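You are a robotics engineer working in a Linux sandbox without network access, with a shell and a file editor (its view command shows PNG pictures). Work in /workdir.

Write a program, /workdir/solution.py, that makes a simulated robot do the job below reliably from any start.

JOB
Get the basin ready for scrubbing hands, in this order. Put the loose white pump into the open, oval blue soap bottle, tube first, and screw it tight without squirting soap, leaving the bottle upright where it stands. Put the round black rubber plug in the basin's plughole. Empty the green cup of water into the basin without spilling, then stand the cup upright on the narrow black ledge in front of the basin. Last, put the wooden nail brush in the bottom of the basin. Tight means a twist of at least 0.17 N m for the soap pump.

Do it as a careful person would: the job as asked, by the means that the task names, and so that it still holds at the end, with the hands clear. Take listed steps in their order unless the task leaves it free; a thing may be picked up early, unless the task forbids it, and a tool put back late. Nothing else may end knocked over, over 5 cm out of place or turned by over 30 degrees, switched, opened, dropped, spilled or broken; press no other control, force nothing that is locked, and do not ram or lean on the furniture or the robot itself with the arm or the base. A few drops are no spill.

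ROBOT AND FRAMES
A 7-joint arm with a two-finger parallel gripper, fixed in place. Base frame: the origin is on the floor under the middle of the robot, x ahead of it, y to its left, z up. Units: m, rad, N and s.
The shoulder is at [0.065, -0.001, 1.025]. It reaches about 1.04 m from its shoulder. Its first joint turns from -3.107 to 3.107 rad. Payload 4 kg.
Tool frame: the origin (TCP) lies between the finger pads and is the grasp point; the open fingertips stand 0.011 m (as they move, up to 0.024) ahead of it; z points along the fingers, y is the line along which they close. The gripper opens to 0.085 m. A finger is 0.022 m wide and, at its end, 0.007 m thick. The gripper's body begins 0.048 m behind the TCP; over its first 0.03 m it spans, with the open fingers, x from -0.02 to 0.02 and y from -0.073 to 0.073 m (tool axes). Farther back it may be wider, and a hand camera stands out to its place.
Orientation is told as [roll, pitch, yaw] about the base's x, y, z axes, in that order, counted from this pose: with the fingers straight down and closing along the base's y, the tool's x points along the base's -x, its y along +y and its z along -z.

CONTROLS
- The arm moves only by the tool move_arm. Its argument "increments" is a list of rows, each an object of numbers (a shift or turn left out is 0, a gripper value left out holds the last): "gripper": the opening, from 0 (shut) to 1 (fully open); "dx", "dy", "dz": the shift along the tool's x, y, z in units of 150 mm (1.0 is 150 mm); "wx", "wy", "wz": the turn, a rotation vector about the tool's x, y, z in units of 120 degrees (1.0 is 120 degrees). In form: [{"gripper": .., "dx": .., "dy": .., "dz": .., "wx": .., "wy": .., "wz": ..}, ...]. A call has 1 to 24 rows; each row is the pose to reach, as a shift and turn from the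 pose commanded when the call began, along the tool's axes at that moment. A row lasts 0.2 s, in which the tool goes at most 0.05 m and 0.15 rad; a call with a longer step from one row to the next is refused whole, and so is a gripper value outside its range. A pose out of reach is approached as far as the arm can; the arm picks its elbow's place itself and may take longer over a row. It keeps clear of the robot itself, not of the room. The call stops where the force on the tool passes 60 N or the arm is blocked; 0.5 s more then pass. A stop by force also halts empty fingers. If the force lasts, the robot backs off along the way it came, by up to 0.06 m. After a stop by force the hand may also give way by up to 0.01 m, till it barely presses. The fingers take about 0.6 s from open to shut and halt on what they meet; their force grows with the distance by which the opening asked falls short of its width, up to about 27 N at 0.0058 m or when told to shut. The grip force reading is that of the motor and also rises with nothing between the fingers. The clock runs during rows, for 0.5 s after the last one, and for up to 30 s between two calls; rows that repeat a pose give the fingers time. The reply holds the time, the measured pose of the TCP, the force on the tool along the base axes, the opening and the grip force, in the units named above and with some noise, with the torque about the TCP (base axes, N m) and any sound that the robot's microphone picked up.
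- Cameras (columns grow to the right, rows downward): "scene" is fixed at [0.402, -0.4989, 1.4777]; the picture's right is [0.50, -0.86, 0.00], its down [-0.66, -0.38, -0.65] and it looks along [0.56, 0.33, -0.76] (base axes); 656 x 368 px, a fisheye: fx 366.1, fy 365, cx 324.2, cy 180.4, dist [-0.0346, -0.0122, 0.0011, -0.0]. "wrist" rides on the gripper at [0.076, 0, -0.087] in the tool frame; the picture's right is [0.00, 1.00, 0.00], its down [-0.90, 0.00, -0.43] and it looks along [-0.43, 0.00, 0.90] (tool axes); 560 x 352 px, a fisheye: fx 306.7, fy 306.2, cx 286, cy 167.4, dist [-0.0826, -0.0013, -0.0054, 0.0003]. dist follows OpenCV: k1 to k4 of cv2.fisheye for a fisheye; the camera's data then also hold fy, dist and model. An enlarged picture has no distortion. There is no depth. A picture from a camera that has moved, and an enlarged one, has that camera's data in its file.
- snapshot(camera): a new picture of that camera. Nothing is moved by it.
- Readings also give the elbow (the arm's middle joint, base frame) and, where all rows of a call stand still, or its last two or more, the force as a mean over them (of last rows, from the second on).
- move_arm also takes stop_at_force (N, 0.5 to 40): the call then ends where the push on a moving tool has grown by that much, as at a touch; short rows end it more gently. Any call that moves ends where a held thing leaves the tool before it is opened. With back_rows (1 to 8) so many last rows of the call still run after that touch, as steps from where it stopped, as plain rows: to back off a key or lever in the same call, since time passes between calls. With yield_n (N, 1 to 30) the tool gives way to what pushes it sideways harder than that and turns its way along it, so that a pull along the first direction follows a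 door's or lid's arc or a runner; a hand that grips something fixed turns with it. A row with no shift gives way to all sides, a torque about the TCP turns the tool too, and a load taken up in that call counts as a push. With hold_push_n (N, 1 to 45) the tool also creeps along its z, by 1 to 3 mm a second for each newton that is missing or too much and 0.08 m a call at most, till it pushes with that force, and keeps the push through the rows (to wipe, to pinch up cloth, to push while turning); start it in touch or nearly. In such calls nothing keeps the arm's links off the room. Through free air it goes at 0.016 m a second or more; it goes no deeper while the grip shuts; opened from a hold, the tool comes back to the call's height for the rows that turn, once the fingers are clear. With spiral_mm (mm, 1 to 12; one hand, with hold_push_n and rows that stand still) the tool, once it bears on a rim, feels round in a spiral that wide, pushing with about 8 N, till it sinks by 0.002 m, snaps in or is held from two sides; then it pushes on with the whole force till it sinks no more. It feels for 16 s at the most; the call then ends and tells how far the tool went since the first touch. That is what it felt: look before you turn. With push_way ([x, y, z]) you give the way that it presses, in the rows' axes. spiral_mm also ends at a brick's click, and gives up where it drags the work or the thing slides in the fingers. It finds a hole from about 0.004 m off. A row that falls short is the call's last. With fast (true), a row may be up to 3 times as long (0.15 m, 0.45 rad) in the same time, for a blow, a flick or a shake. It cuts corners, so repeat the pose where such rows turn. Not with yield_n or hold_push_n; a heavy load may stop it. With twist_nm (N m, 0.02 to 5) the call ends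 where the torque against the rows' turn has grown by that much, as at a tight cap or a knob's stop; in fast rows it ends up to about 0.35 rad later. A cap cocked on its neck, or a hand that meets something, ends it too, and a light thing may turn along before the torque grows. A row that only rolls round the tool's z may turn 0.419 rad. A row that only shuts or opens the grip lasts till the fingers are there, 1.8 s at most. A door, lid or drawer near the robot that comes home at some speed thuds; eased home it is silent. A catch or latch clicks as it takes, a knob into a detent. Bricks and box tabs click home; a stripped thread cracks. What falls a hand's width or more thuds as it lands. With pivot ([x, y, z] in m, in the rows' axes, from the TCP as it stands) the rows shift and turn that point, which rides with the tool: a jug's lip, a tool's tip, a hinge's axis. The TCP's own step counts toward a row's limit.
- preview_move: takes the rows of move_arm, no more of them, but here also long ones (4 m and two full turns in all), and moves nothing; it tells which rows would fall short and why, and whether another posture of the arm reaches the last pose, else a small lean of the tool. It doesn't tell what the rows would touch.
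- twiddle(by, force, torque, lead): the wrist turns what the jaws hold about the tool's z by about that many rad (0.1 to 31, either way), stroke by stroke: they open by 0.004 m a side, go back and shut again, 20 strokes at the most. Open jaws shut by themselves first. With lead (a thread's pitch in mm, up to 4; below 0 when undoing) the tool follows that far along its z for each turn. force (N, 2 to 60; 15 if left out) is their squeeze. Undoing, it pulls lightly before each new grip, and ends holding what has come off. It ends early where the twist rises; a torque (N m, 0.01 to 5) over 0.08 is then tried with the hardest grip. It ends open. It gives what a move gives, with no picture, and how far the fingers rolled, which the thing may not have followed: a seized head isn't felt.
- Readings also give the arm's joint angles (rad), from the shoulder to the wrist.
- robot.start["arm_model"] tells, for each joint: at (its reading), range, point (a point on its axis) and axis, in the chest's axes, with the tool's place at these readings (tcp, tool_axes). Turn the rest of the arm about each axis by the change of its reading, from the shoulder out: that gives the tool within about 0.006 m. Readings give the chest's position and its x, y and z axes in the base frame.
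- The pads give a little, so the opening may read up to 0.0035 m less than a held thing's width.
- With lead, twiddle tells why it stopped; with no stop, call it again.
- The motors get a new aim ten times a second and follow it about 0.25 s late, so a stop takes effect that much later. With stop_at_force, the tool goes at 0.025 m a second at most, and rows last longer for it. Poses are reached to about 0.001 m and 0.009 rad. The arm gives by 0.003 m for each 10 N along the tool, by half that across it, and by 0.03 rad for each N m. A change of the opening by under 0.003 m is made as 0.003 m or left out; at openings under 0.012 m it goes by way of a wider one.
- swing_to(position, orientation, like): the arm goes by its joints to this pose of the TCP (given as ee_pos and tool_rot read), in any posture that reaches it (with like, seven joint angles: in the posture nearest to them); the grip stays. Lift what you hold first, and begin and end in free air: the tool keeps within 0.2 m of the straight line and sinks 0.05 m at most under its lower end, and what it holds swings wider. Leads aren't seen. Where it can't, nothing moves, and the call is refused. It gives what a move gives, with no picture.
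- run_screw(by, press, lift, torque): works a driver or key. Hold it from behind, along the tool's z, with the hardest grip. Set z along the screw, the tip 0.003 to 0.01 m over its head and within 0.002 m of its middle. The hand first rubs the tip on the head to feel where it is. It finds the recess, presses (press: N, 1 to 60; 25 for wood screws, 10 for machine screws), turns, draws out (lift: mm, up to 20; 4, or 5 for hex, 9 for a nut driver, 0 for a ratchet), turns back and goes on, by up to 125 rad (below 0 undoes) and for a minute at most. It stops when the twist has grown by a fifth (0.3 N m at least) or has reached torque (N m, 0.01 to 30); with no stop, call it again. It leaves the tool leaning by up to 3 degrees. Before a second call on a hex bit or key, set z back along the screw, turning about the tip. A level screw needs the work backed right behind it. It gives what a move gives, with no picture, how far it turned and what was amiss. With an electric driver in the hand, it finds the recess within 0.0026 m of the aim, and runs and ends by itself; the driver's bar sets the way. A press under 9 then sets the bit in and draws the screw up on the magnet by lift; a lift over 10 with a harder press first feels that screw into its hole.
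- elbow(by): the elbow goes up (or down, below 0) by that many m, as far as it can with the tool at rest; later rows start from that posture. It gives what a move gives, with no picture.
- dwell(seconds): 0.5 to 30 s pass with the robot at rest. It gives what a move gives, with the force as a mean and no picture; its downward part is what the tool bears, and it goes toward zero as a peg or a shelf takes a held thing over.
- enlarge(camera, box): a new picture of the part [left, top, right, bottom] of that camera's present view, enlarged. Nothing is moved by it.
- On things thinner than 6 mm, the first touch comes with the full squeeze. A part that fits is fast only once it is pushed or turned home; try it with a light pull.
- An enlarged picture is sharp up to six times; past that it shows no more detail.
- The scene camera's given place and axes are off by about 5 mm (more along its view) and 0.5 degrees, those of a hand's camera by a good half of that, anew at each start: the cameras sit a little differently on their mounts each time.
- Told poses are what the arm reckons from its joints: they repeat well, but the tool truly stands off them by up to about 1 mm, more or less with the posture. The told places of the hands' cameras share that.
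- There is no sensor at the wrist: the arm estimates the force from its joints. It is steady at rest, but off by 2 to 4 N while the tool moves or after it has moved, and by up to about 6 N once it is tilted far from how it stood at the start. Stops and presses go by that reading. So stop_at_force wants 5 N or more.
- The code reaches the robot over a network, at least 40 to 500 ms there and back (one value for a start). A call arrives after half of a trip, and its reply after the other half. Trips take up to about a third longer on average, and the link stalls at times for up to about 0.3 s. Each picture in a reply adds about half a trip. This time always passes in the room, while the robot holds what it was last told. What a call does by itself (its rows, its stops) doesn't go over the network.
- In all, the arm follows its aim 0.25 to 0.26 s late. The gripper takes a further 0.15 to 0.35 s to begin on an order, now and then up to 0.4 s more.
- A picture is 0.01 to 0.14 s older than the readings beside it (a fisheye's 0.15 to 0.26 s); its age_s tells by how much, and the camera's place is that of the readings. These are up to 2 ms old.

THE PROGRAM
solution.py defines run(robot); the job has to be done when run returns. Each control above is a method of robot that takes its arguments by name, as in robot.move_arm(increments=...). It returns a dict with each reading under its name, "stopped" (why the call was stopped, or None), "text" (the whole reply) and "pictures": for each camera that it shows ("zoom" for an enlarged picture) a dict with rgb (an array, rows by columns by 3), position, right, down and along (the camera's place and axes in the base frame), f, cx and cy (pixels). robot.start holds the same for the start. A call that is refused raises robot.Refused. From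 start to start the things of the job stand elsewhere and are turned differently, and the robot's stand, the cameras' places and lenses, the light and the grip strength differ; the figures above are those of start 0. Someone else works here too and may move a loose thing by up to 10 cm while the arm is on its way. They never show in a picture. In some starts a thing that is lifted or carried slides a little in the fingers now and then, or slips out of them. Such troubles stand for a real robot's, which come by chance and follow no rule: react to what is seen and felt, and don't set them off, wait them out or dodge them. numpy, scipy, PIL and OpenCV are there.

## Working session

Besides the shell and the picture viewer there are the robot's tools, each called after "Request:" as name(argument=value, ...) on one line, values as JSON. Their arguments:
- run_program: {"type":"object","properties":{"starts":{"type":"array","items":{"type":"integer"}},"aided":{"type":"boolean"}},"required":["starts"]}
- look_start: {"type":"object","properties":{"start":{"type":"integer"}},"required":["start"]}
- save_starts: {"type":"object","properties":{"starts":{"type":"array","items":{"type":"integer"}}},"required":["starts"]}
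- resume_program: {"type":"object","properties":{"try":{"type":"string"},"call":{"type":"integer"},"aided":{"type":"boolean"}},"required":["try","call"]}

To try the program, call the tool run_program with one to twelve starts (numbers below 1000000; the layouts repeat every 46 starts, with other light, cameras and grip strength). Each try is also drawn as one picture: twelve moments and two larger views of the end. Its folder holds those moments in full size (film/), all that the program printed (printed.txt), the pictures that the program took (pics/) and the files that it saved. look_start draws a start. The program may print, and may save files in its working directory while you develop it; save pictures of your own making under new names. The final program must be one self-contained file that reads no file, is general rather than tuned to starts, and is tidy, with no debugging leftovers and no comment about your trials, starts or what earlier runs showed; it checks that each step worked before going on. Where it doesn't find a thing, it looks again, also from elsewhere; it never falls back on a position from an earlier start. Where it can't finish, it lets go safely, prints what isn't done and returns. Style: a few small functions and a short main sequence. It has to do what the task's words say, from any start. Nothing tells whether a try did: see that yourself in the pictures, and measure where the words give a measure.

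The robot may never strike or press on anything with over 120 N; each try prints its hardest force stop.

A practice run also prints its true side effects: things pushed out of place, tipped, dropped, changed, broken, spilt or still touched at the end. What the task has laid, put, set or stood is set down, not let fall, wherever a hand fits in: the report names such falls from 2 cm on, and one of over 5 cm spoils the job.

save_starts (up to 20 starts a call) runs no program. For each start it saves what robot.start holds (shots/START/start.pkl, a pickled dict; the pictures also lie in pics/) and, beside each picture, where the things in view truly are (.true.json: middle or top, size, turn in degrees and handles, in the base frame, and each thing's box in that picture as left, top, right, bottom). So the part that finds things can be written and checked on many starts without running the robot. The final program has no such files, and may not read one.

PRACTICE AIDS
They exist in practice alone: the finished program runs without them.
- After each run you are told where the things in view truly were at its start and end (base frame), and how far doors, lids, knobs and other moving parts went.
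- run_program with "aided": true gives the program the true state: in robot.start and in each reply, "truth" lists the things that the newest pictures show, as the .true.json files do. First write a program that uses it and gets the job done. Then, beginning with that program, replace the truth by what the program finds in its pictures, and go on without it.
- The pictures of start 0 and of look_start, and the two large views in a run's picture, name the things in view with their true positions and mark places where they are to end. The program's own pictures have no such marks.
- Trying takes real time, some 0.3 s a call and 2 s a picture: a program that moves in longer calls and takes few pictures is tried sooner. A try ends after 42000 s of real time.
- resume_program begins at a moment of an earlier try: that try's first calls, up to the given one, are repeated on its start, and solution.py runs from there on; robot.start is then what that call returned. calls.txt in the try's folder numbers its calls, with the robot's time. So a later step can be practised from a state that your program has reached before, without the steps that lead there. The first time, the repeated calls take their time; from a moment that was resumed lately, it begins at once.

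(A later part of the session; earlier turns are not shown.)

View /workdir/dev/m.png

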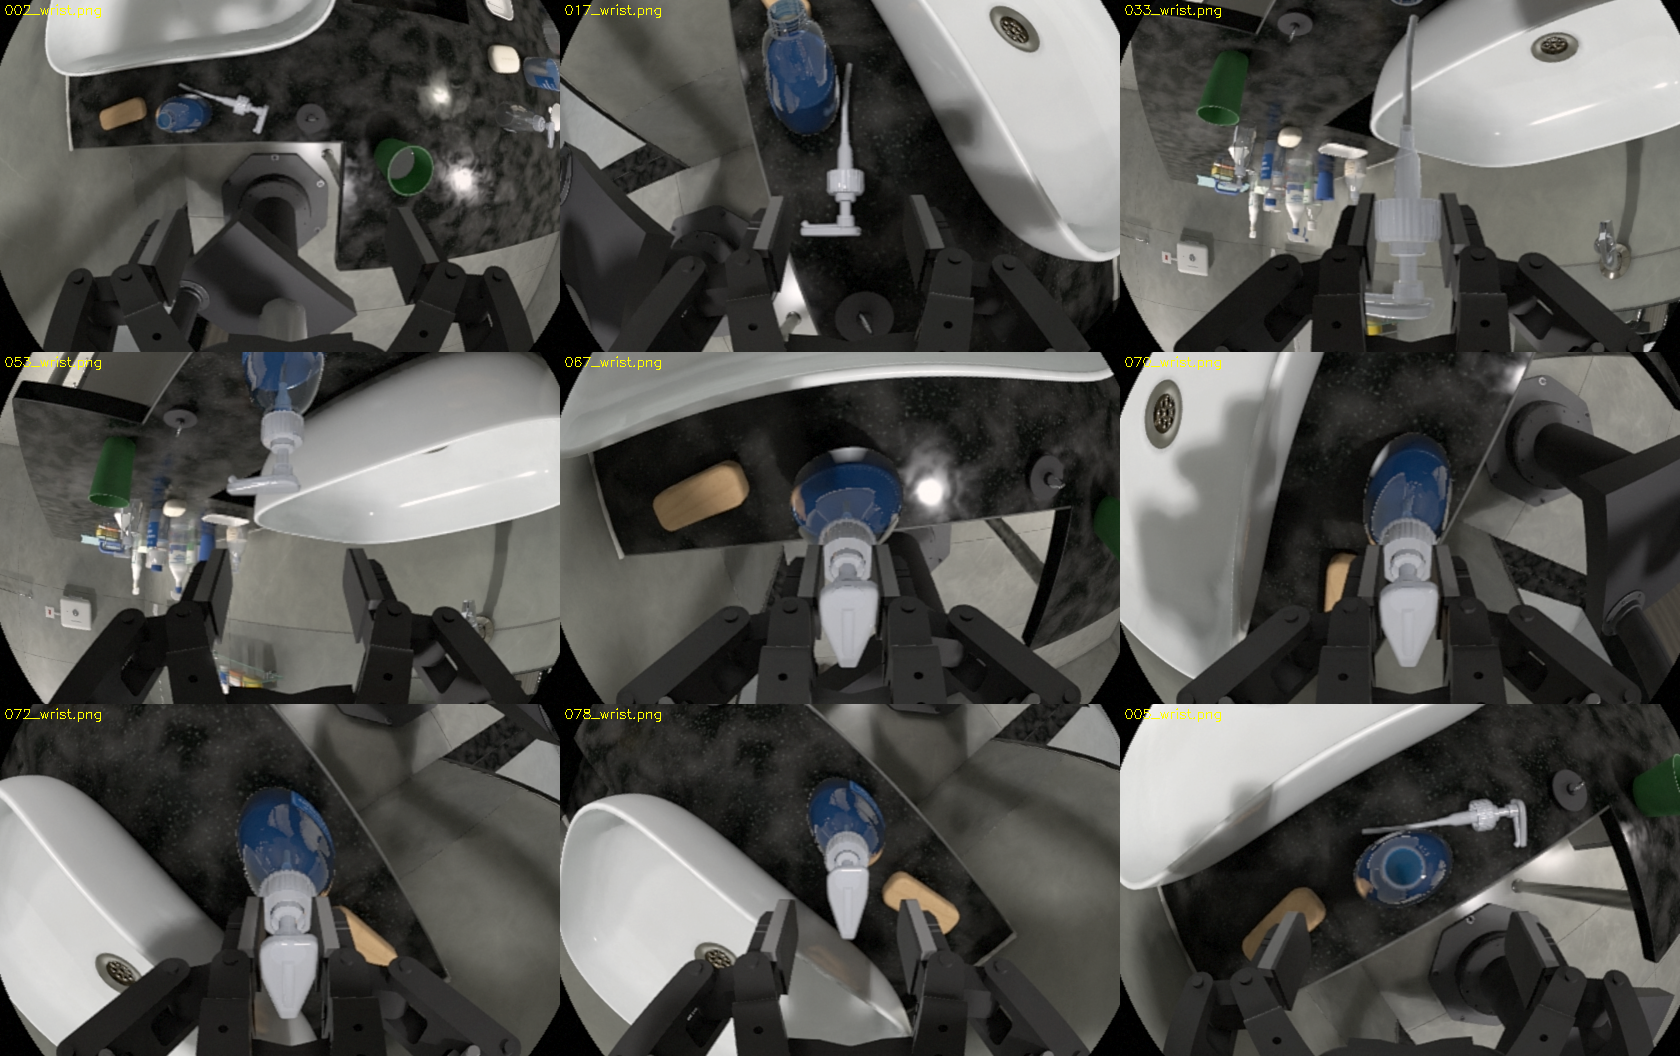

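```bash
cd /workdir/dev && ls && cat b.sh && cat p1_arm.py
```

```text
aid.py
b.sh
core1.py
e1.py
e2.py
e3.py
e4.py
e5.py
e6.py
e7.py
l.sh
last.sh
lib0.py
lp.py
m.png
m_scene0.png
m_scene1.png
m_scene2.png
m_wrist0.png
m_wrist1.png
m_wrist2.png
mont.py
ov.py
p1_arm.py
p2_plan.py
p3_cam.py
p4_task.py
pic.py
room.py
room2.py
shim.py
t1.py
t2.py
t3.py
tab.py
tab2.py
#!/bin/bash
cd /workdir/dev; cat p1_arm.py p2_plan.py p3_cam.py p4_task.py shim.py "$@" > ../solution.py; python3 -m pyflakes ../solution.py 2>/dev/null | head
"""Get a basin ready: screw the pump into the soap bottle, plug the basin, empty the cup, put the brush in.

Poses are 4 x 4 matrices in the basin's frame: the origin is on the floor under the basin's middle,
x runs to the right along the basin, y towards the wall with the tap, z up.
"""
from itertools import product

import cv2
import numpy as np
from scipy import ndimage, optimize
from scipy.spatial.transform import Rotation, Slerp

X, Y, Z = np.eye(3)
DEG = np.pi / 180
FINGERS_DOWN = np.diag([-1., 1., -1., 1.])
OPEN = .085


class Trouble(Exception):
    """A step did not come out as it should."""


def require(condition, complaint):
    if not condition:
        raise Trouble(complaint)


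# ---------------------------------------------------------------- geometry

def shift(x=0., y=0., z=0.):
    pose = np.eye(4)
    pose[:3, 3] = x, y, z
    return pose


def turn(axis, angle):
    pose = np.eye(4)
    pose[:3, :3] = cv2.Rodrigues(np.asarray(axis, float) * angle)[0]
    return pose


def frame(x, y, z, origin):
    return np.vstack([np.column_stack([x, y, z, origin]), [0, 0, 0, 1]])


def place(pose):
    return pose[..., :3, 3]


def carry(pose, points):
    """Points given in the frame of a pose, as seen from outside it."""
    return points @ np.swapaxes(pose[..., :3, :3], -1, -2) + place(pose)[..., None, :]


def yaw_of(pose):
    return np.arctan2(pose[1, 0], pose[0, 0])


def gap(a, b):
    return np.linalg.norm(place(a) - place(b), axis=-1)


def at_height(pose, z):
    return shift(z=max(0, z - pose[2, 3])) @ pose


def pointing(heading, tilt, lean=0.):
    """The tool tilted from straight down towards a heading, camera on top, and leant sideways."""
    return turn(Z, heading) @ turn(X, lean) @ turn(Y, np.pi - tilt) @ turn(Z, np.pi)


def resample(poses, step=.04, spin=.13, count=None):
    """Evenly spaced poses along a path, without its first."""
    poses = np.array(poses)
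    turns = Rotation.from_matrix(poses[:, :3, :3])
    effort = np.maximum(gap(poses[1:], poses[:-1]) / step, (turns[1:] * turns[:-1].inv()).magnitude() / spin)
    marks = np.r_[0, np.cumsum(effort + 1e-6)]
    stops = np.linspace(0, marks[-1], (count or int(marks[-1]) + 1) + 1)[1:]
    path = np.tile(np.eye(4), (len(stops), 1, 1))
    path[:, :3, :3] = Slerp(marks, turns)(stops).as_matrix()
    path[:, :3, 3] = np.transpose([np.interp(stops, marks, axis) for axis in place(poses).T])
    return path


# ---------------------------------------------------------------- the arm

class Arm:
    """The robot's controls, readings and kinematics in a frame of one's choice."""

    UPPER_ARM, FOREARM, HAND = .42, .314, .31

    def __init__(self, robot):
        self.robot, self.reply = robot, robot.start
        self.mount = np.eye(4)
        self.set_frame(np.eye(4))

    def set_frame(self, origin):
        """Work in the frame that has this pose in the robot's base frame."""
        start, model = self.robot.start, self.robot.start['arm_model']
        self.base = np.linalg.inv(origin)
        chest = self.base @ frame(*start['chest axes'], start['chest position'])
        self.zero, self.limits = np.array(model['at']), np.array(model['range'])
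        self.pivots = carry(chest, np.array(model['point']))
        self.shafts = np.array(model['axis']) @ chest[:3, :3].T
        self.shafts /= np.linalg.norm(self.shafts, axis=1, keepdims=True)
        self.tool = chest @ frame(*model['tool_axes'], model['tcp'])
        self.read(self.reply)

    def read(self, reply):
        self.reply, self.joints, self.width = reply, np.array(reply['joint angles']), reply['gripper_width']
        roll, pitch, yaw = reply['tool_rot']
        self.pose = self.base @ shift(*reply['ee_pos']) @ turn(Z, yaw) @ turn(Y, pitch) @ turn(X, roll) @ FINGERS_DOWN
        self.force = self.base[:3, :3] @ reply['wrist_force']
        return reply['stopped']

    def forward(self, joints):
        """Tool poses, joint places and joint axes for rows of joint angles."""
        link = np.tile(np.eye(4), (len(joints), 1, 1))
        pivots, shafts = np.zeros((2, len(joints), 7, 3))
        for i in range(7):
            pivots[:, i], shafts[:, i] = link[:, :3] @ np.r_[self.pivots[i], 1], link[:, :3, :3] @ self.shafts[i]
            bend = Rotation.from_rotvec(np.outer(joints[:, i] - self.zero[i], self.shafts[i])).as_matrix()
            link[:, :3, :3] = link[:, :3, :3] @ bend
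            link[:, :3, 3] = pivots[:, i] - link[:, :3, :3] @ self.pivots[i]
        return link @ self.tool, pivots, shafts

    def postures(self, poses):
        """Joint angles with the elbow up, and how much reach there is to spare, for rows of tool poses."""
        wrist = (place(poses) - self.HAND * poses[:, :3, 2] - self.pivots[1]) @ self.base[:3, :3]
        upper, fore, far = self.UPPER_ARM, self.FOREARM, np.linalg.norm(wrist, axis=1)
        span = np.clip(far, .15, upper + fore - .001)
        joints = np.zeros((len(poses), 7))
        joints[:, 0] = np.arctan2(wrist[:, 1], wrist[:, 0])
        joints[:, 3] = np.arccos((span ** 2 - upper ** 2 - fore ** 2) / (2 * upper * fore))
        joints[:, 1] = np.arccos(wrist[:, 2] / far) - np.arcsin(fore * np.sin(joints[:, 3]) / span)
        rest = np.swapaxes(self.forward(joints)[0], 1, 2)[:, :3, :3] @ poses[:, :3, :3]
        joints[:, 4] = np.arctan2(rest[:, 1, 2], -rest[:, 0, 2])
        joints[:, 5] = np.arccos(np.clip(rest[:, 2, 2], -1, 1))
        joints[:, 6] = np.arctan2(rest[:, 2, 1], rest[:, 2, 0])
        return joints, upper + fore - far

    def send(self, poses, **options):
        """One call with a row for each pose; tells why it stopped, if it did."""
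        rows = []
        for step in np.linalg.inv(self.pose) @ poses:
            values = np.r_[place(step) / .15, Rotation.from_matrix(step[:3, :3]).as_rotvec() / (120 * DEG)]
            rows.append(dict(zip(('dx', 'dy', 'dz', 'wx', 'wy', 'wz'), values.tolist())))
        return self.read(self.robot.move_arm(increments=rows, **options))

    def move(self, *poses, step=.04, spin=.13, **options):
        """Go through poses, till something stops the arm."""
        path = resample([self.pose, *poses], step, spin)
        for part in np.array_split(path, -(-len(path) // 22)):
            stopped = self.send(part, **options)
            if stopped:
                return stopped
        return None

    def reach(self, pose, within=.001, **pace):
        """Go to a pose in free air and correct what it was missed by."""
        for _ in range(4):
            stopped = self.move(pose, **pace)
            if stopped or gap(self.pose, pose) < within:
                break
        require(not stopped and gap(self.pose, pose) < .005, 'the arm could not get to its place')

    def swing(self, pose, joints):
        goal = np.linalg.inv(self.base) @ pose
        angles = Rotation.from_matrix((goal @ FINGERS_DOWN)[:3, :3]).as_euler('xyz')
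        reply = self.robot.swing_to(position=place(goal).tolist(), orientation=angles.tolist(), like=joints.tolist())
        require(not self.read(reply), 'the arm was stopped on its way')

    def press(self, force, rows=6, **options):
        """Stand still and push straight down; a force of 1 N takes an earlier push off again."""
        return self.send([self.pose] * rows, hold_push_n=force, push_way=(-self.pose[2, :3]).tolist(), **options)

    def grip(self, width):
        self.read(self.robot.move_arm(increments=[{'gripper': float(min(1, width / OPEN))}]))
        return self.width
```

```bash
cd /workdir/dev && cat p2_plan.py p3_cam.py
```

```text
# ---------------------------------------------------------------- keeping clear

TOP, RIM, BASIN_FLOOR = .744, .873, .776
BASIN_HALF = np.array([.237, .175])
FURNITURE = [  # opposite corners of boxes
    ((-.9, -2, 0), (-.275, 1, 3)),  # wall on the left
    ((-1, .225, 0), (.56, .9, 3)),  # wall behind the basin
    ((-.025, .075, .99), (.03, .23, 1.12)),  # tap
    ((-.28, .14, 1.22), (.56, .23, 2)),  # towel
    ((-.28, -.33, 1.16), (-.2, -.05, 1.37)),  # towel ring
    ((.585, -.27, 0), (1.5, .3, .91)),  # things at the back of the counter
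    ((.66, -.56, 0), (1.5, .3, 1))]  # things farther along the counter
BULK = {  # half length, half width, corner radius, height
    'bottle': (.041, .029, .028, .1), 'pump': (.076, .015, .01, .03), 'plug': (.024, .024, .024, .038),
    'cup': (.037, .037, .037, .1), 'brush': (.048, .018, .008, .034), 'spout': (.036, .016, .012, .16)}


def box_distance(points, half, radius=0.):
    """Signed distance to a centred box whose upright edges are rounded."""
    beyond = np.abs(points) - half
    x, y, up = beyond[..., 0] + radius, beyond[..., 1] + radius, beyond[..., 2]
    side = np.hypot(np.maximum(x, 0), np.maximum(y, 0)) + np.minimum(np.maximum(x, y), 0) - radius
    return np.hypot(np.maximum(side, 0), np.maximum(up, 0)) + np.minimum(np.maximum(side, up), 0)


def basin_distance(points):
    """Roughly the signed distance to the basin's shell."""
    flat, z = np.abs(points[..., :2]) / BASIN_HALF + 1e-9, points[..., 2]
    size = (flat ** 4).sum(-1) ** .25
    outside = (size - 1) / np.linalg.norm((flat / size[..., None]) ** 3 / BASIN_HALF, axis=-1)
    outer = outside + np.interp(z, [TOP, .775, .81, RIM], [.04, .02, .008, 0])
    inner = -outside - np.interp(z, [BASIN_FLOOR, .79, .82, RIM], [.09, .05, .025, .012])
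    return np.hypot(np.maximum(np.maximum(outer, inner), 0), np.maximum(z - RIM, 0)) + np.minimum(
        np.maximum(np.maximum(outer, inner), z - RIM), 0)


def fingertip(width):
    """How far the fingertips stand ahead of the TCP."""
    return .024 - .013 * (width / OPEN) ** 2.5


def hand_balls(width):
    """The hand as balls: x, y, z in the tool's frame, and radius."""
    pad, tip = width / 2, fingertip(width)
    finger = [(.008, pad + .0035, tip - .003, .004), (.008, pad + .0035, tip - .022, .004),
              (.006, pad + .014, tip - .05, .013), (.006, pad * .6 + .032, -.055, .014),
              (.006, pad * .2 + .05, -.078, .014)]
    body = [(0, .02, -.068, .021), (.08, .008, -.102, .023), (.055, .025, -.154, .024)]
    return np.array([(x * a, y * b, z, r) for x, y, z, r in finger for a in (-1, 1) for b in (-1, 1)]
                    + [(x, y * b, z, r) for x, y, z, r in body for b in (-1, 1)] + [(-.04, 0, -.103, .022)]
                    + [(0, 0, z, .044) for z in (-.11, -.15, -.19, -.23, -.27, -.31)])


def load_balls(name, hold):
    """A held thing as balls in the tool's frame."""
    length, width, _, height = BULK[name]
    radius = min(width, height / 2)
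    centres = np.array([(x, 0, z) for x in np.linspace(radius - length, length - radius, 7)
                        for z in (radius, height - radius)])
    return np.c_[carry(hold, centres), np.full(len(centres), radius)]


class Cell:
    """The arm, where things are known to be, and what is in the hand."""

    def __init__(self, robot):
        self.arm = Arm(robot)
        self.things = {}
        self.load = np.zeros((0, 4))

    def clearance(self, points, ignore=()):
        distances = [basin_distance(points)]
        for low, high in np.array(FURNITURE):
            distances.append(box_distance(points - (low + high) / 2, (high - low) / 2))
        for name, pose in self.things.items():
            if name in BULK and name not in ignore:
                length, width, radius, height = BULK[name]
                local = (points - place(pose)) @ pose[:3, :3] - Z * height / 2
                distances.append(box_distance(local, (length, width, height / 2), radius))
        return np.min(distances, axis=0)

    def room(self, poses, joints, width=None, load=None, ignore=()):
        """How far hand, load and forearm are from everything else, for rows of poses."""
        arm = self.arm
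        balls = np.vstack([hand_balls(arm.width if width is None else width), self.load if load is None else load])
        hand, radii, body = carry(poses, balls[:, :3]), balls[:, 3], balls[:, 2] < -.05
        pivots = arm.forward(joints)[1]
        return np.min([(self.clearance(hand, ignore) - radii).min(1),
                       (hand[..., 2] - radii - TOP)[:, body].min(1),
                       (box_distance(hand - arm.pivots[1] + Z * .5, (.07, .07, .56), .07) - radii).min(1),
                       self.clearance(np.linspace(pivots[:, 3], pivots[:, 5], 5)).min(0) - .055], axis=0)

    def rate(self, paths, **how):
        """A mark for each path: 1 with room to spare everywhere, below 0 where it collides or can't be reached."""
        arm, poses = self.arm, np.reshape(paths, (-1, 4, 4))
        joints, spare = arm.postures(poses)
        room = self.room(poses, joints, **how)
        slack = np.minimum(joints - arm.limits[:, 0], arm.limits[:, 1] - joints).min(1)
        marks = np.min([room / .025, slack / .35, (joints[:, 5] - .05) / .5, spare / .03], axis=0)
        jumps = np.abs(np.diff(joints.reshape(len(paths), -1, 7), axis=1)).max(axis=(1, 2), initial=0)
        return np.where(jumps < 2, marks.reshape(len(paths), -1).min(1).clip(max=1), -9)

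    def choose(self, paths, costs=0, **how):
        """The best of some paths, with an eye to their costs."""
        marks = self.rate(paths, **how)
        best = np.argmax(marks - costs * (marks > .3))
        require(marks[best] > .05, 'there is no clear way')
        return paths[best]

    def effort(self, poses):
        """How far the joints have to turn to get to each pose."""
        return np.abs(self.arm.postures(np.array(poses))[0] - self.arm.joints).max(1)

    def travel(self, goal):
        """Go to a pose: straight if that is clear, else by way of the joints and as high up as it takes."""
        arm = self.arm
        if abs(arm.joints[2]) > .4 or self.rate([resample([arm.pose, goal], count=16)])[0] < .6:
            routes = []
            for height in (0, .97, 1.04, 1.11, 1.18):
                up, over = at_height(arm.pose, height), at_height(goal, height)
                (now, raised, last), spare = arm.postures(np.array([arm.pose, up, over]))
                joints = np.linspace(arm.joints + raised - now, last, 24)
                room = min(self.room(arm.forward(joints)[0], joints)[2:].min(), .05)
                within = (np.abs([raised, last]) < arm.limits[:, 1]).all() and spare[1:].min() > 0
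                routes.append((room - height / 100 - (height > 0 and not within), up, over, last))
            _, up, over, joints = max(routes, key=lambda route: route[0])
            if gap(up, arm.pose) > .005:
                arm.reach(up, within=.005)
            arm.swing(over, joints)
        if gap(arm.pose, goal) > .005 or not np.allclose(arm.pose[:3, :3], goal[:3, :3], atol=.03):
            arm.reach(goal, within=.005)


# ---------------------------------------------------------------- seeing

CAMERA = shift(.076, 0, -.087) @ turn(Y, -25.5 * DEG)


class Picture:
    """A picture of the wrist camera, and where it was taken from."""

    def __init__(self, arm, data):
        self.data, self.rgb, self.tool, self.width = data, data['rgb'].astype(np.float32), arm.pose, arm.width
        self.told = arm.base @ frame(data['right'], data['down'], data['along'], data['position'])
        self.pose = self.told @ arm.mount

    def project(self, points):
        data = self.data
        seen = (points - place(self.pose)) @ self.pose[:3, :3]
        off = np.linalg.norm(seen[..., :2], axis=-1, keepdims=True) + 1e-12
        angle = np.minimum(np.arctan2(off, seen[..., 2:]), 1.3)
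        if data.get('model') == 'fisheye':
            radius = angle * np.polyval([*data['dist'][::-1], 1], angle ** 2)
        else:
            radius = np.tan(angle)
        return seen[..., :2] / off * radius * [data['f'], data.get('fy', data['f'])] + [data['cx'], data['cy']]


def snap(arm):
    return Picture(arm, arm.robot.snapshot(camera='wrist')['pictures']['wrist'])


def zoom(arm, picture, point, radius):
    """An enlarged picture of what lies within a radius of a point."""
    middle, size = picture.project(point), picture.rgb.shape[1::-1]
    half = max(picture.data['f'] * radius / np.linalg.norm(point - place(picture.pose)), 25)
    middle = np.clip(middle, 20, np.subtract(size, 20))
    box = np.r_[np.maximum(middle - half, 0), np.minimum(middle + half, size)]
    return Picture(arm, arm.robot.enlarge(camera='wrist', box=box.astype(int).tolist())['pictures']['zoom'])


def view_of(point, distance, heading, tilt=0.):
    """The tool's pose from which the camera looks at a point, tilted from straight down towards a heading."""
    return shift(*point) @ pointing(heading, tilt) @ shift(z=-distance) @ np.linalg.inv(CAMERA)
```

```bash
cd /workdir/dev && cat p4_task.py shim.py aid.py ov.py mont.py l.sh
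```

```text
# ---------------------------------------------------------------- taking and putting

def approach(grasp, back=.06, up=.06):
    """The way in to a grasp: from above and behind it."""
    before = grasp @ shift(z=-back)
    return [shift(z=up) @ before, shift(z=up / 2) @ before, before, grasp @ shift(z=-back / 2), grasp]


def plan_grasp(cell, name, grasps, costs, opening, uses):
    """The way in to the best grasp (given in the thing's frame) with which the thing can also be used."""
    paths = np.array([approach(cell.things[name] @ grasp) for grasp in grasps])
    marks = cell.rate(paths, width=opening, ignore=[name])
    best, best_mark = None, -np.inf
    for i in np.argsort(costs - marks)[:24]:
        if marks[i] > .05 and marks[i] - costs[i] > best_mark:
            hold = np.linalg.inv(grasps[i])
            mark = min(marks[i], *(cell.rate(use(hold), width=opening, ignore=[name]).max() + .1 for use in uses))
            if mark > .05 and mark - costs[i] > best_mark:
                best, best_mark = i, mark - costs[i]
    require(best is not None, f'there is no way to take the {name}')
    return grasps[best]


def close_in(cell, name, grasp, opening):
    """Move in to a grasp, looking on the way; tells whether the thing stayed where it was."""
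    arm, planned = cell.arm, cell.things[name]
    cell.travel(approach(planned @ grasp)[0])
    arm.grip(opening)
    for stage in (2, 3, 4):
        locate(cell, name)
        if np.abs(cell.things[name] - planned)[:3].max(0) @ [.05, 0, 0, 1] > .012:
            return False
        if arm.move(approach(cell.things[name] @ grasp)[stage], step=.025, stop_at_force=12):
            return False
    return True


def take(cell, name, grasps, costs, opening, widths, uses):
    """Grip a thing where it is seen to be; gives its pose in the tool's frame."""
    arm = cell.arm
    for _ in range(5):
        grasp = plan_grasp(cell, name, grasps, costs, opening, uses)
        if close_in(cell, name, grasp, opening) and widths[0] < arm.grip(0) < widths[1]:
            hold = np.linalg.inv(arm.pose) @ cell.things.pop(name)
            cell.load = load_balls(name, hold)
            return hold
        let_go(cell, opening, up=.03)
        locate(cell, name)
    raise Trouble(f'the {name} cannot be gripped')


def let_go(cell, opening, back=.06, up=.06):
    cell.arm.grip(opening)
    cell.load = cell.load[:0]
    cell.arm.move(*approach(cell.arm.pose, back, up)[::-1], step=.025)


def headings(step):
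    return np.arange(0, 360, step) * DEG


# ---------------------------------------------------------------- the pump

NECK = .122
COLLAR = shift(-.0345, 0, .0145)


def pump_paths(cell, hold):
    """Ways down into the bottle's neck, each ending with the collar on the rim."""
    neck = shift(*place(cell.things['bottle']) + Z * (NECK + .009))
    ends = [neck @ turn(Z, heading) @ turn(Y, 90 * DEG) @ np.linalg.inv(hold @ COLLAR) for heading in headings(10)]
    return np.array([[shift(z=z) @ end for z in (.125, .06, 0)] for end in ends])


def insert_pump(cell):
    arm = cell.arm
    neck = place(cell.things['bottle']) + NECK * Z
    for h in (60, 150):
        cell.travel(view_of(neck, .16, h * DEG)); zz(cell, neck, .025)
    options = [(tilt, flip) for tilt in (40, 30, 50, 20, 10) for flip in (0, 180)]
    grasps = np.array([COLLAR @ pointing(0, tilt * DEG) @ turn(Z, flip * DEG) @ shift(z=-.0145) for tilt, flip in options])
    costs = np.array([abs(tilt - 40) / 60 + flip / 600 for tilt, flip in options])
    hold = take(cell, 'pump', grasps, costs, .05, (.024, .032), [lambda hold: pump_paths(cell, hold)])
    zz(cell, place(arm.pose @ hold @ COLLAR), .03)
    arm.move(shift(z=.03) @ arm.pose, step=.01)
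    arm.move(shift(z=.2) @ arm.pose)
    paths = pump_paths(cell, hold)
    path = cell.choose(paths, costs=cell.effort(paths[:, 0]) / 30, load=cell.load[:0])
    cell.travel(path[0])
    arm.reach(path[0])
    zz(cell, place(arm.pose @ hold @ COLLAR), .03)
    arm.reach(shift(z=.012) @ path[-1], within=.0004, step=.015)
    zz(cell, place(arm.pose @ hold @ COLLAR) - .012 * Z, .035)
    arm.reach(shift(z=.004) @ path[-1], within=.0004, step=.015)
    arm.press(6, rows=3, spiral_mm=3)
    require(arm.pose[2, 3] < path[-1][2, 3] - .005, 'the collar has not gone over the neck')
    zz(cell, place(arm.pose @ hold @ COLLAR), .035)
    let_go(cell, .05)


def grip_head(cell):
    """Stand the fingertips on the collar, with the pads on the sides of the pump's head."""
    arm, spout = cell.arm, cell.things['spout']
    grasps = np.array([spout @ shift(z=.157) @ pointing(side, 0) for side in (0, np.pi)])
    roll = arm.postures(grasps)[0][:, 6]
    grasp = grasps[np.argmax(np.where(roll < 2.6, roll, -9))]
    cell.travel(shift(z=.06) @ grasp)
    arm.grip(.045)
    arm.reach(grasp, within=.0006, step=.02)
    width = arm.grip(0)
    require(.017 < width < .025, "the pump's head is not between the fingers")
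    arm.grip(width + .0035)
    arm.press(10)
    arm.press(PRESS)
    arm.grip(0)


PRESS = 34


def roll(arm, angle, **options):
    arm.move(arm.pose @ turn(Z, angle), spin=.14, **options)


def tighten_pump(cell):
    """Turn the pump, pressing the bottle down, till the bottle slips round with it; then set the bottle straight."""
    arm, home = cell.arm, yaw_of(cell.things['bottle'])
    for _ in range(6):
        locate(cell, 'spout')
        grip_head(cell)
        slipped = 0
        while arm.joints[6] > -1.5 and slipped < 45 * DEG:
            before = yaw_of(cell.things['bottle'])
            roll(arm, 60 * DEG, hold_push_n=PRESS)
            locate(cell, 'bottle')
            slipped += (before - yaw_of(cell.things['bottle']) + 60 * DEG) % np.pi - 60 * DEG
        arm.press(1)
        roll(arm, -((home - yaw_of(cell.things['bottle']) + 45 * DEG) % np.pi - 45 * DEG))
        cell.things['spout'] = shift(*arm.pose[:2, 3], TOP) @ turn(Z, yaw_of(arm.pose))
        let_go(cell, .045, up=0)
        locate(cell, 'bottle')
        if slipped >= 45 * DEG:
            return
    raise Trouble('the pump does not come tight')


# ---------------------------------------------------------------- the plug

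def plug_paths(cell, hold):
    ends = [cell.things['plughole'] @ turn(Z, heading) @ np.linalg.inv(hold) for heading in headings(15)]
    return np.array([[shift(z=.15) @ end @ shift(z=-.02), shift(z=.08) @ end, shift(z=.008) @ end] for end in ends])


def put_plug(cell):
    arm = cell.arm
    options = [(heading, tilt) for heading in headings(15) for tilt in np.array([0, 12, 24, 36, 48]) * DEG]
    grasps = np.array([shift(.006 * np.sin(tilt) * np.cos(heading), .006 * np.sin(tilt) * np.sin(heading), .0135 + .011 * np.sin(tilt)) @ pointing(heading, tilt) @ shift(0, 0, -.024) for heading, tilt in options])
    costs = np.array([tilt + .2 * abs(np.sin(heading)) for heading, tilt in options])
    hold = take(cell, 'plug', grasps, costs, .04, (.008, .026), [lambda hold: plug_paths(cell, hold)])
    arm.move(*approach(arm.pose, up=.14)[::-1])
    paths = plug_paths(cell, hold)
    path = cell.choose(paths, costs=cell.effort(paths[:, 0]) / 30, load=cell.load[:0])
    cell.travel(path[0])
    arm.move(*path[1:], step=.025)
    arm.reach(path[-1])
    for force in (5, 10, 20, 30, 40, 1):
        arm.press(force)
        peek(cell)
    let_go(cell, .04, back=0, up=.1)
    cell.things['plug'] = cell.things['plughole']
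    peek(cell)


# ---------------------------------------------------------------- the cup

CUP_RADIUS, CUP_HEIGHT, CARRY = .037, .1, .16


def pour_paths(cell, hold, start):
    """Ways from a pose to the basin, with the cup upright, and on to tip it about its lip."""
    facing, shares = np.arctan2(-hold[2, 1], -hold[2, 0]) + np.pi, np.linspace(0, 1, 9)
    lips = np.linalg.inv([hold @ turn(Z, facing + way * DEG) @ shift(CUP_RADIUS, 0, CUP_HEIGHT) for way in range(-90, 91, 30)])
    tips = np.array([[shift(*spot) @ turn(Z, heading + share * veer * DEG) @ turn(Y, share * 112 * DEG) for share in shares]
                     for spot in ((.03, -.03, .92), (.05, -.055, .95)) for heading in headings(30) for veer in (-50, 0, 50)])
    tippings = (tips[:, None] @ lips[:, None]).reshape(-1, len(shares), 4, 4)
    tippings = tippings[np.argsort(tippings[:, 0, 2, 3] - cell.rate(tippings[:, ::2], width=.07, load=cell.load[:0]))[:40]]
    return np.array([[*resample([start, at_height(tipping[0], start[2, 3])], count=8), *tipping] for tipping in tippings])


def ledge_paths(hold):
    spots = [shift(x, -.245, TOP) @ turn(Z, heading) for x in (.11, .14, .17, .2) for heading in headings(15)]
    return np.array([[shift(z=CARRY) @ end, shift(z=.08) @ end, *approach(end)] for end in spots @ np.linalg.inv(hold)])


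def empty_cup(cell):
    arm = cell.arm
    options = [(heading, tilt) for heading in headings(15) for tilt in np.array([45, 55, 65, 75]) * DEG]
    grasps = np.array([shift(z=.072) @ pointing(heading, tilt) @ shift(z=-.008) for heading, tilt in options])
    costs = np.array([abs(tilt - 55 * DEG) / 2 for _, tilt in options])
    lifted = lambda hold: shift(z=CARRY) @ cell.things['cup'] @ np.linalg.inv(hold)
    hold = take(cell, 'cup', grasps, costs, OPEN, (.055, .076), [lambda hold: pour_paths(cell, hold, lifted(hold)), ledge_paths])
    arm.move(shift(z=CARRY) @ arm.pose, step=.02)
    peek(cell)
    paths = pour_paths(cell, hold, arm.pose)
    path = cell.choose(paths, costs=paths[:, 8, 2, 3] * 2, load=cell.load[:0])
    arm.move(*path[:9], step=.02, spin=.07)
    peek(cell)
    arm.move(*path[9:11], spin=.08)
    arm.move(*path[11:], spin=.03)
    arm.robot.dwell(seconds=2)
    peek(cell)
    arm.move(*path[7:][::-1])
    paths = ledge_paths(hold)
    path = cell.choose(paths, costs=cell.effort(paths[:, 0]) / 30, load=cell.load[:0])
    cell.travel(path[0])
    arm.reach(shift(z=.008) @ path[-1], step=.025)
    peek(cell)
    arm.press(4)
    arm.press(1, rows=3)
    cell.things['cup'] = arm.pose @ hold
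    let_go(cell, OPEN)
    peek(cell)


# ---------------------------------------------------------------- the brush

def brush_paths(hold):
    spots = [shift(.07 * np.cos(round_), .06 * np.sin(round_) - .006, BASIN_FLOOR + .005) @ turn(Z, round_ + side) @ turn(X, lean)
             for round_ in np.array([20, 0, -25, -50, 160, 180, 205, 230]) * DEG
             for side in (90 * DEG, -90 * DEG) for lean in (0, .2, -.2)]
    return np.array([[shift(z=.15) @ end, shift(z=.08) @ end, shift(z=.01) @ end] for end in spots @ np.linalg.inv(hold)])


def put_brush(cell):
    arm = cell.arm
    options = list(product((0, 180), (0, 15, -15), (0, 15, -15, 30, -30, 45, 60), (0, 12, -12, 24, -24, 34, -34), (0, .02, -.02)))
    grasps = np.array([shift(along, 0, .021 + abs(lean) / 5000) @ pointing((side + skew) * DEG, tilt * DEG, lean * DEG) @ shift(z=-.013)
                       for side, skew, tilt, lean, along in options])
    costs = np.abs(options) @ [0, .01, .003, .01, 3]
    hold = take(cell, 'brush', grasps, costs, .052, (.03, .047), [brush_paths])
    arm.move(shift(z=.005) @ arm.pose, *approach(arm.pose, up=.14)[2::-1])
    peek(cell)
    paths = brush_paths(hold)
    path = cell.choose(paths, costs=cell.effort(paths[:, 0]) / 30, load=cell.load[:0])
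    cell.travel(path[0])
    arm.reach(path[-1], step=.025)
    arm.press(4)
    arm.press(1, rows=3)
    let_go(cell, .052, back=0, up=.15)
    peek(cell)


# ---- dev shim
import traceback
np.set_printoptions(precision=4,suppress=True,linewidth=250)
_log=open('log.txt','w',buffering=1)
def log(*a): print(*a,file=_log)
TRUE={}
NAMES={'blue soap bottle':'bottle','soap pump':'pump','rubber basin plug':'plug','plastic cup':'cup','nail brush':'brush','plughole':'plughole','white basin':'basin','soap pump head':'head'}
def note(r):
    tr=r.get('truth') or []
    if isinstance(tr,dict): tr=tr.get('things',[])
    for t in tr:
        if t['name'] in NAMES: TRUE[NAMES[t['name']]]=dict(t,t=r.get('t'))
_read=Arm.read
SKIP=('t','ee_pos','tool_rot','wrist_force','moment','gripper_width','gripper_force','joint angles','elbow','chest position','chest axes',"joints allow a turn about the tool's z of",'mean force','truth','stops so far')
def read(self,r):
    out=_read(self,r); import sys; f=sys._getframe(1); names=[]
    while f and f.f_code.co_name!='run' and len(names)<5: names.append(f.f_code.co_name); f=f.f_back
    extra=[l[:110] for l in r.get('text','').split('\n') if l.split(':')[0] not in SKIP and l]
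    log('<'.join(n for n in names if n not in('send','move'))[:22],r['t'],place(self.pose),'q',self.joints.round(1),'F',self.force.round(0),'w',self.width,r['gripper_force'],extra or '')
    return out
Arm.read=read
def true_pose(cell,name):
    t=TRUE['pump' if name=='spout' else name]; P=cell.arm.base@shift(*t.get('centre',t.get('top')))@turn(Z,t.get('yaw',0)*DEG)
    if name=='spout': P=P@turn(Z,-90*DEG)
    if name=='pump':
        h=place(cell.arm.base@shift(*TRUE['head']['centre']))-place(P); a=yaw_of(P)+np.pi/2
        if np.cos(a)*h[0]+np.sin(a)*h[1]>0: a+=np.pi
        P=shift(*place(P))@turn(Z,a)@shift(-.0125)
    if name!='plughole': P[2,3]=TOP
    return P
def tell(cell,t0):
    log('   T',' | '.join('%s %s %s/%s %s'%(n,place(cell.arm.base@shift(*t.get('centre',t.get('top')))),t.get('yaw'),t.get('tilt'),{k:v for k,v in t.items() if k not in('name','t','centre','top','yaw','tilt','size','box','handles','foot_top_z')} or '') for n,t in TRUE.items() if t['t']==t0 and n in SHOW))
SHOW=['bottle','pump']
def peek(cell):
    r=cell.arm.robot.snapshot(camera='wrist'); note(r); tell(cell,r.get('t'))
def locate(cell,name):
    peek(cell); cell.things[name]=true_pose(cell,name)
def run(robot):
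    cell=Cell(robot); note(robot.start); b=TRUE['basin']
    cell.arm.set_frame(shift(*b['centre'][:2])@turn(Z,b['yaw']*DEG))
    try:
        P=[shift(.17,-.27,1.13)@pointing(h,10*DEG) for h in headings(30)]
        cell.travel(cell.choose(np.array(P)[:,None],costs=np.abs(headings(30)-np.pi/2)/10)[0]); peek(cell); note(robot.snapshot(camera='scene'))
        for n in('bottle','pump','plug','cup','brush','plughole'): cell.things[n]=true_pose(cell,n)
        for step in STEPS:
            log('=====',step.__name__); SHOW[:]={'put_plug':['plug'],'empty_cup':['cup'],'put_brush':['brush']}.get(step.__name__,['bottle','pump']); step(cell)
    except Exception as e: log('FAILED',repr(e),[(f.name,f.lineno) for f in traceback.extract_tb(e.__traceback__)]); print('FAILED',repr(e))
STEPS=[put_plug,empty_cup,put_brush]
def zz(cell,P,r):
    r0=cell.arm.robot.snapshot(camera='wrist'); note(r0); tell(cell,r0.get('t')); zoom(cell.arm,Picture(cell.arm,r0['pictures']['wrist']),P,r)
STEPS=[insert_pump,tighten_pump]
import json,cv2,numpy as np,sys
from mont import mont
X,Y,Z=np.eye(3)
def project(c,P):
    P=np.atleast_2d(P)-c['position']; x,y,z=P@c['right'],P@c['down'],P@c['along']
    if c.get('model')=='fisheye':
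        r=np.hypot(x,y)+1e-12; t=np.arctan2(r,z); k=c['dist']
        td=t*(1+k[0]*t**2+k[1]*t**4+k[2]*t**6+k[3]*t**8); x,y=x/r*td,y/r*td
    else: x,y=x/z,y/z
    return np.c_[c['cx']+c['f']*x,c['cy']+c.get('fy',c['f'])*y]
def load(f,O=(.421,.52),yaw=-45):
    c=json.load(open(f[:-4]+'.json')); c={k:(np.array(v) if isinstance(v,list) else v) for k,v in c.items()}
    c['rgb']=cv2.imread(f)[:,:,::-1].copy(); a=np.radians(yaw); B=np.array([[np.cos(a),-np.sin(a),0],[np.sin(a),np.cos(a),0],[0,0,1]])
    c['position']=B.T@(c['position']-[*O,0])
    for k in('right','down','along'): c[k]=B.T@c[k]
    return c
def draw(c,curves,k=2,g=.65):
    im=cv2.resize((255*(c['rgb'][:,:,::-1]/255.)**g).astype(np.uint8),None,fx=k,fy=k,interpolation=cv2.INTER_CUBIC)
    for P,col in curves:
        for u in project(c,P):
            if np.abs(u).max()<5000: cv2.circle(im,tuple(int(round(x)) for x in (u+.5)*k-.5),1,col,-1)
    return im
def sup(a,b,n,z,N=120,at=(0,0)):
    t=np.linspace(0,2*np.pi,N,endpoint=False); f=lambda x:np.sign(x)*np.abs(x)**(2/n)
    return np.c_[at[0]+a*f(np.cos(t)),at[1]+b*f(np.sin(t)),np.full(N,z)]
if __name__=='__main__':
    cur=[(sup(.237,.175,3.6,.873),(0,0,255)),(sup(.222,.16,3.6,.81),(0,255,0)),(sup(.19,.13,3.6,.744),(255,0,0)),(sup(.16,.10,3.6,.744),(0,255,255))]
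    ims=[draw(load('../runs/'+f),cur,1.5) for f in('006_start1/pics/021_wrist.png','006_start1/pics/027_wrist.png','006_start1/pics/017_wrist.png','005_start1/pics/002_wrist.png')]
    mont(ims,'m.png',2,840,528)
import sys,cv2,numpy as np,glob
def mont(files,out,cols=3,W=640,H=480,gam=1.0):
    ims=[]
    for f in files:
        i=cv2.imread(f) if isinstance(f,str) else f
        s=min(W/i.shape[1],H/i.shape[0]); i=cv2.resize(i,None,fx=s,fy=s,interpolation=cv2.INTER_AREA if s<1 else cv2.INTER_CUBIC)
        if gam!=1: i=(255*(i/255.)**gam).astype(np.uint8)
        c=np.zeros((H,W,3),np.uint8); c[:i.shape[0],:i.shape[1]]=i[:H,:W]
        if isinstance(f,str): cv2.putText(c,'/'.join(f.split('/')[-3::2]),(4,14),0,.45,(0,255,255),1)
        ims.append(c)
    while len(ims)%cols: ims.append(np.zeros((H,W,3),np.uint8))
    cv2.imwrite(out,np.vstack([np.hstack(ims[k:k+cols]) for k in range(0,len(ims),cols)]))
if __name__=='__main__':
    import argparse
    p=argparse.ArgumentParser(); p.add_argument('f',nargs='+'); p.add_argument('-o',default='/workdir/dev/m.png'); p.add_argument('-c',type=int,default=3); p.add_argument('-W',type=int,default=560); p.add_argument('-H',type=int,default=400); p.add_argument('-g',type=float,default=1)
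    a=p.parse_args(); mont(a.f,a.o,a.c,a.W,a.H,a.g)
#!/bin/bash
/workdir/dev/last.sh ${1:-230} | sed 's/blue soap bottle/B/; s/soap pump head \[[^]]*\] yaw None tilt None/H/; s/rubber basin plug/plug/; s/soap pump/P/; s/\[ */[/g; s/  */ /g; s/\([[ -]\)0\./\1./g'
```

```bash
cd /workdir && ls runs | tail -30 && ls runs/025_start8/pics | head -80 && cat shots/8/pics/*wrist.true.json | head -80; ls shots/8 shots/8/pics
```

```text
007_start1
008_start1
009_start1
010_start1
011_start1
012_start1
013_start1
013_start10
013_start11
013_start12
013_start2
013_start3
013_start4
013_start5
013_start6
013_start7
013_start8
013_start9
014_start1
015_start1
016_start1
017_start1
018_start1
019_start1
020_start1
021_start1
022_start1
023_start1
024_start8
025_start8
000_scene.json
000_scene.png
000_wrist.json
000_wrist.png
002_wrist.json
002_wrist.png
003_scene.json
003_scene.png
005_wrist.json
005_wrist.png
006_zoom.json
006_zoom.png
012_wrist.json
012_wrist.png
013_zoom.json
013_zoom.png
017_wrist.json
017_wrist.png
019_wrist.json
019_wrist.png
022_wrist.json
022_wrist.png
025_wrist.json
025_wrist.png
027_zoom.json
027_zoom.png
033_wrist.json
033_wrist.png
034_zoom.json
034_zoom.png
040_wrist.json
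040_wrist.png
041_zoom.json
041_zoom.png
049_wrist.json
049_wrist.png
050_zoom.json
050_zoom.png
053_wrist.json
053_wrist.png
067_wrist.json
067_wrist.png
070_wrist.json
070_wrist.png
072_wrist.json
072_wrist.png
078_wrist.json
078_wrist.png
079_wrist.json
079_wrist.png
095_wrist.json
095_wrist.png
097_wrist.json
097_wrist.png
099_wrist.json
099_wrist.png
105_wrist.json
105_wrist.png
106_wrist.json
106_wrist.png
120_wrist.json
120_wrist.png
123_wrist.json
123_wrist.png
125_wrist.json
125_wrist.png
131_wrist.json
131_wrist.png
132_wrist.json
132_wrist.png
149_wrist.json
149_wrist.png
155_wrist.json
155_wrist.png
{"time_s": 0.0, "things": [{"name": "blue soap bottle", "centre": [0.254, 0.405, 0.805], "size": [0.082, 0.058, 0.122], "yaw": -51.0, "tilt": 0, "foot_top_z": [0.744, 0.866], "box": [337, 58, 388, 103]}, {"name": "rubber basin plug", "centre": [0.382, 0.256, 0.763], "size": [0.047, 0.047, 0.038], "yaw": 143.0, "tilt": 0, "foot_top_z": [0.744, 0.782], "box": [260, 132, 286, 157]}, {"name": "plughole", "top": [0.419, 0.585, 0.772], "size": [0.052, 0.052], "yaw": -45.0}, {"name": "plastic cup", "centre": [0.436, 0.115, 0.794], "size": [0.074, 0.072, 0.1], "yaw": -37.0, "tilt": 0, "foot_top_z": [0.744, 0.844], "box": [171, 156, 218, 214]}, {"name": "white basin", "centre": [0.421, 0.591, 0.808], "size": [0.474, 0.35, 0.129], "yaw": -45.0, "tilt": 0, "foot_top_z": [0.744, 0.873], "box": [324, 32, 534, 297]}, {"name": "nail brush", "centre": [0.17, 0.499, 0.761], "size": [0.095, 0.036, 0.034], "yaw": -34.0, "tilt": 0, "foot_top_z": [0.744, 0.778], "box": [386, 10, 439, 66]}, {"name": "basin", "top": [0.421, 0.591, 0.78], "size": [0.24, 0.16], "yaw": -45.0}, {"name": "soap pump head", "centre": [0.328, 0.314, 0.755], "handles": [[0.338, 0.312, 0.758]], "moves": "slides",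 "axis": [-0.44, 0.9, 0.0], "now": -0.0, "shut_open": [0.0, 0.011], "box": [296, 103, 319, 128]}, {"name": "soap pump", "centre": [0.299, 0.391, 0.758], "size": [0.029, 0.029, 0.124], "yaw": 26.0, "tilt": 90, "foot_top_z": [0.74, 0.775], "box": [316, 90, 380, 124]}]}shots/8:
pics
start.pkl

shots/8/pics:
000_scene.json
000_scene.png
000_scene.true.json
000_wrist.json
000_wrist.png
000_wrist.true.json
```

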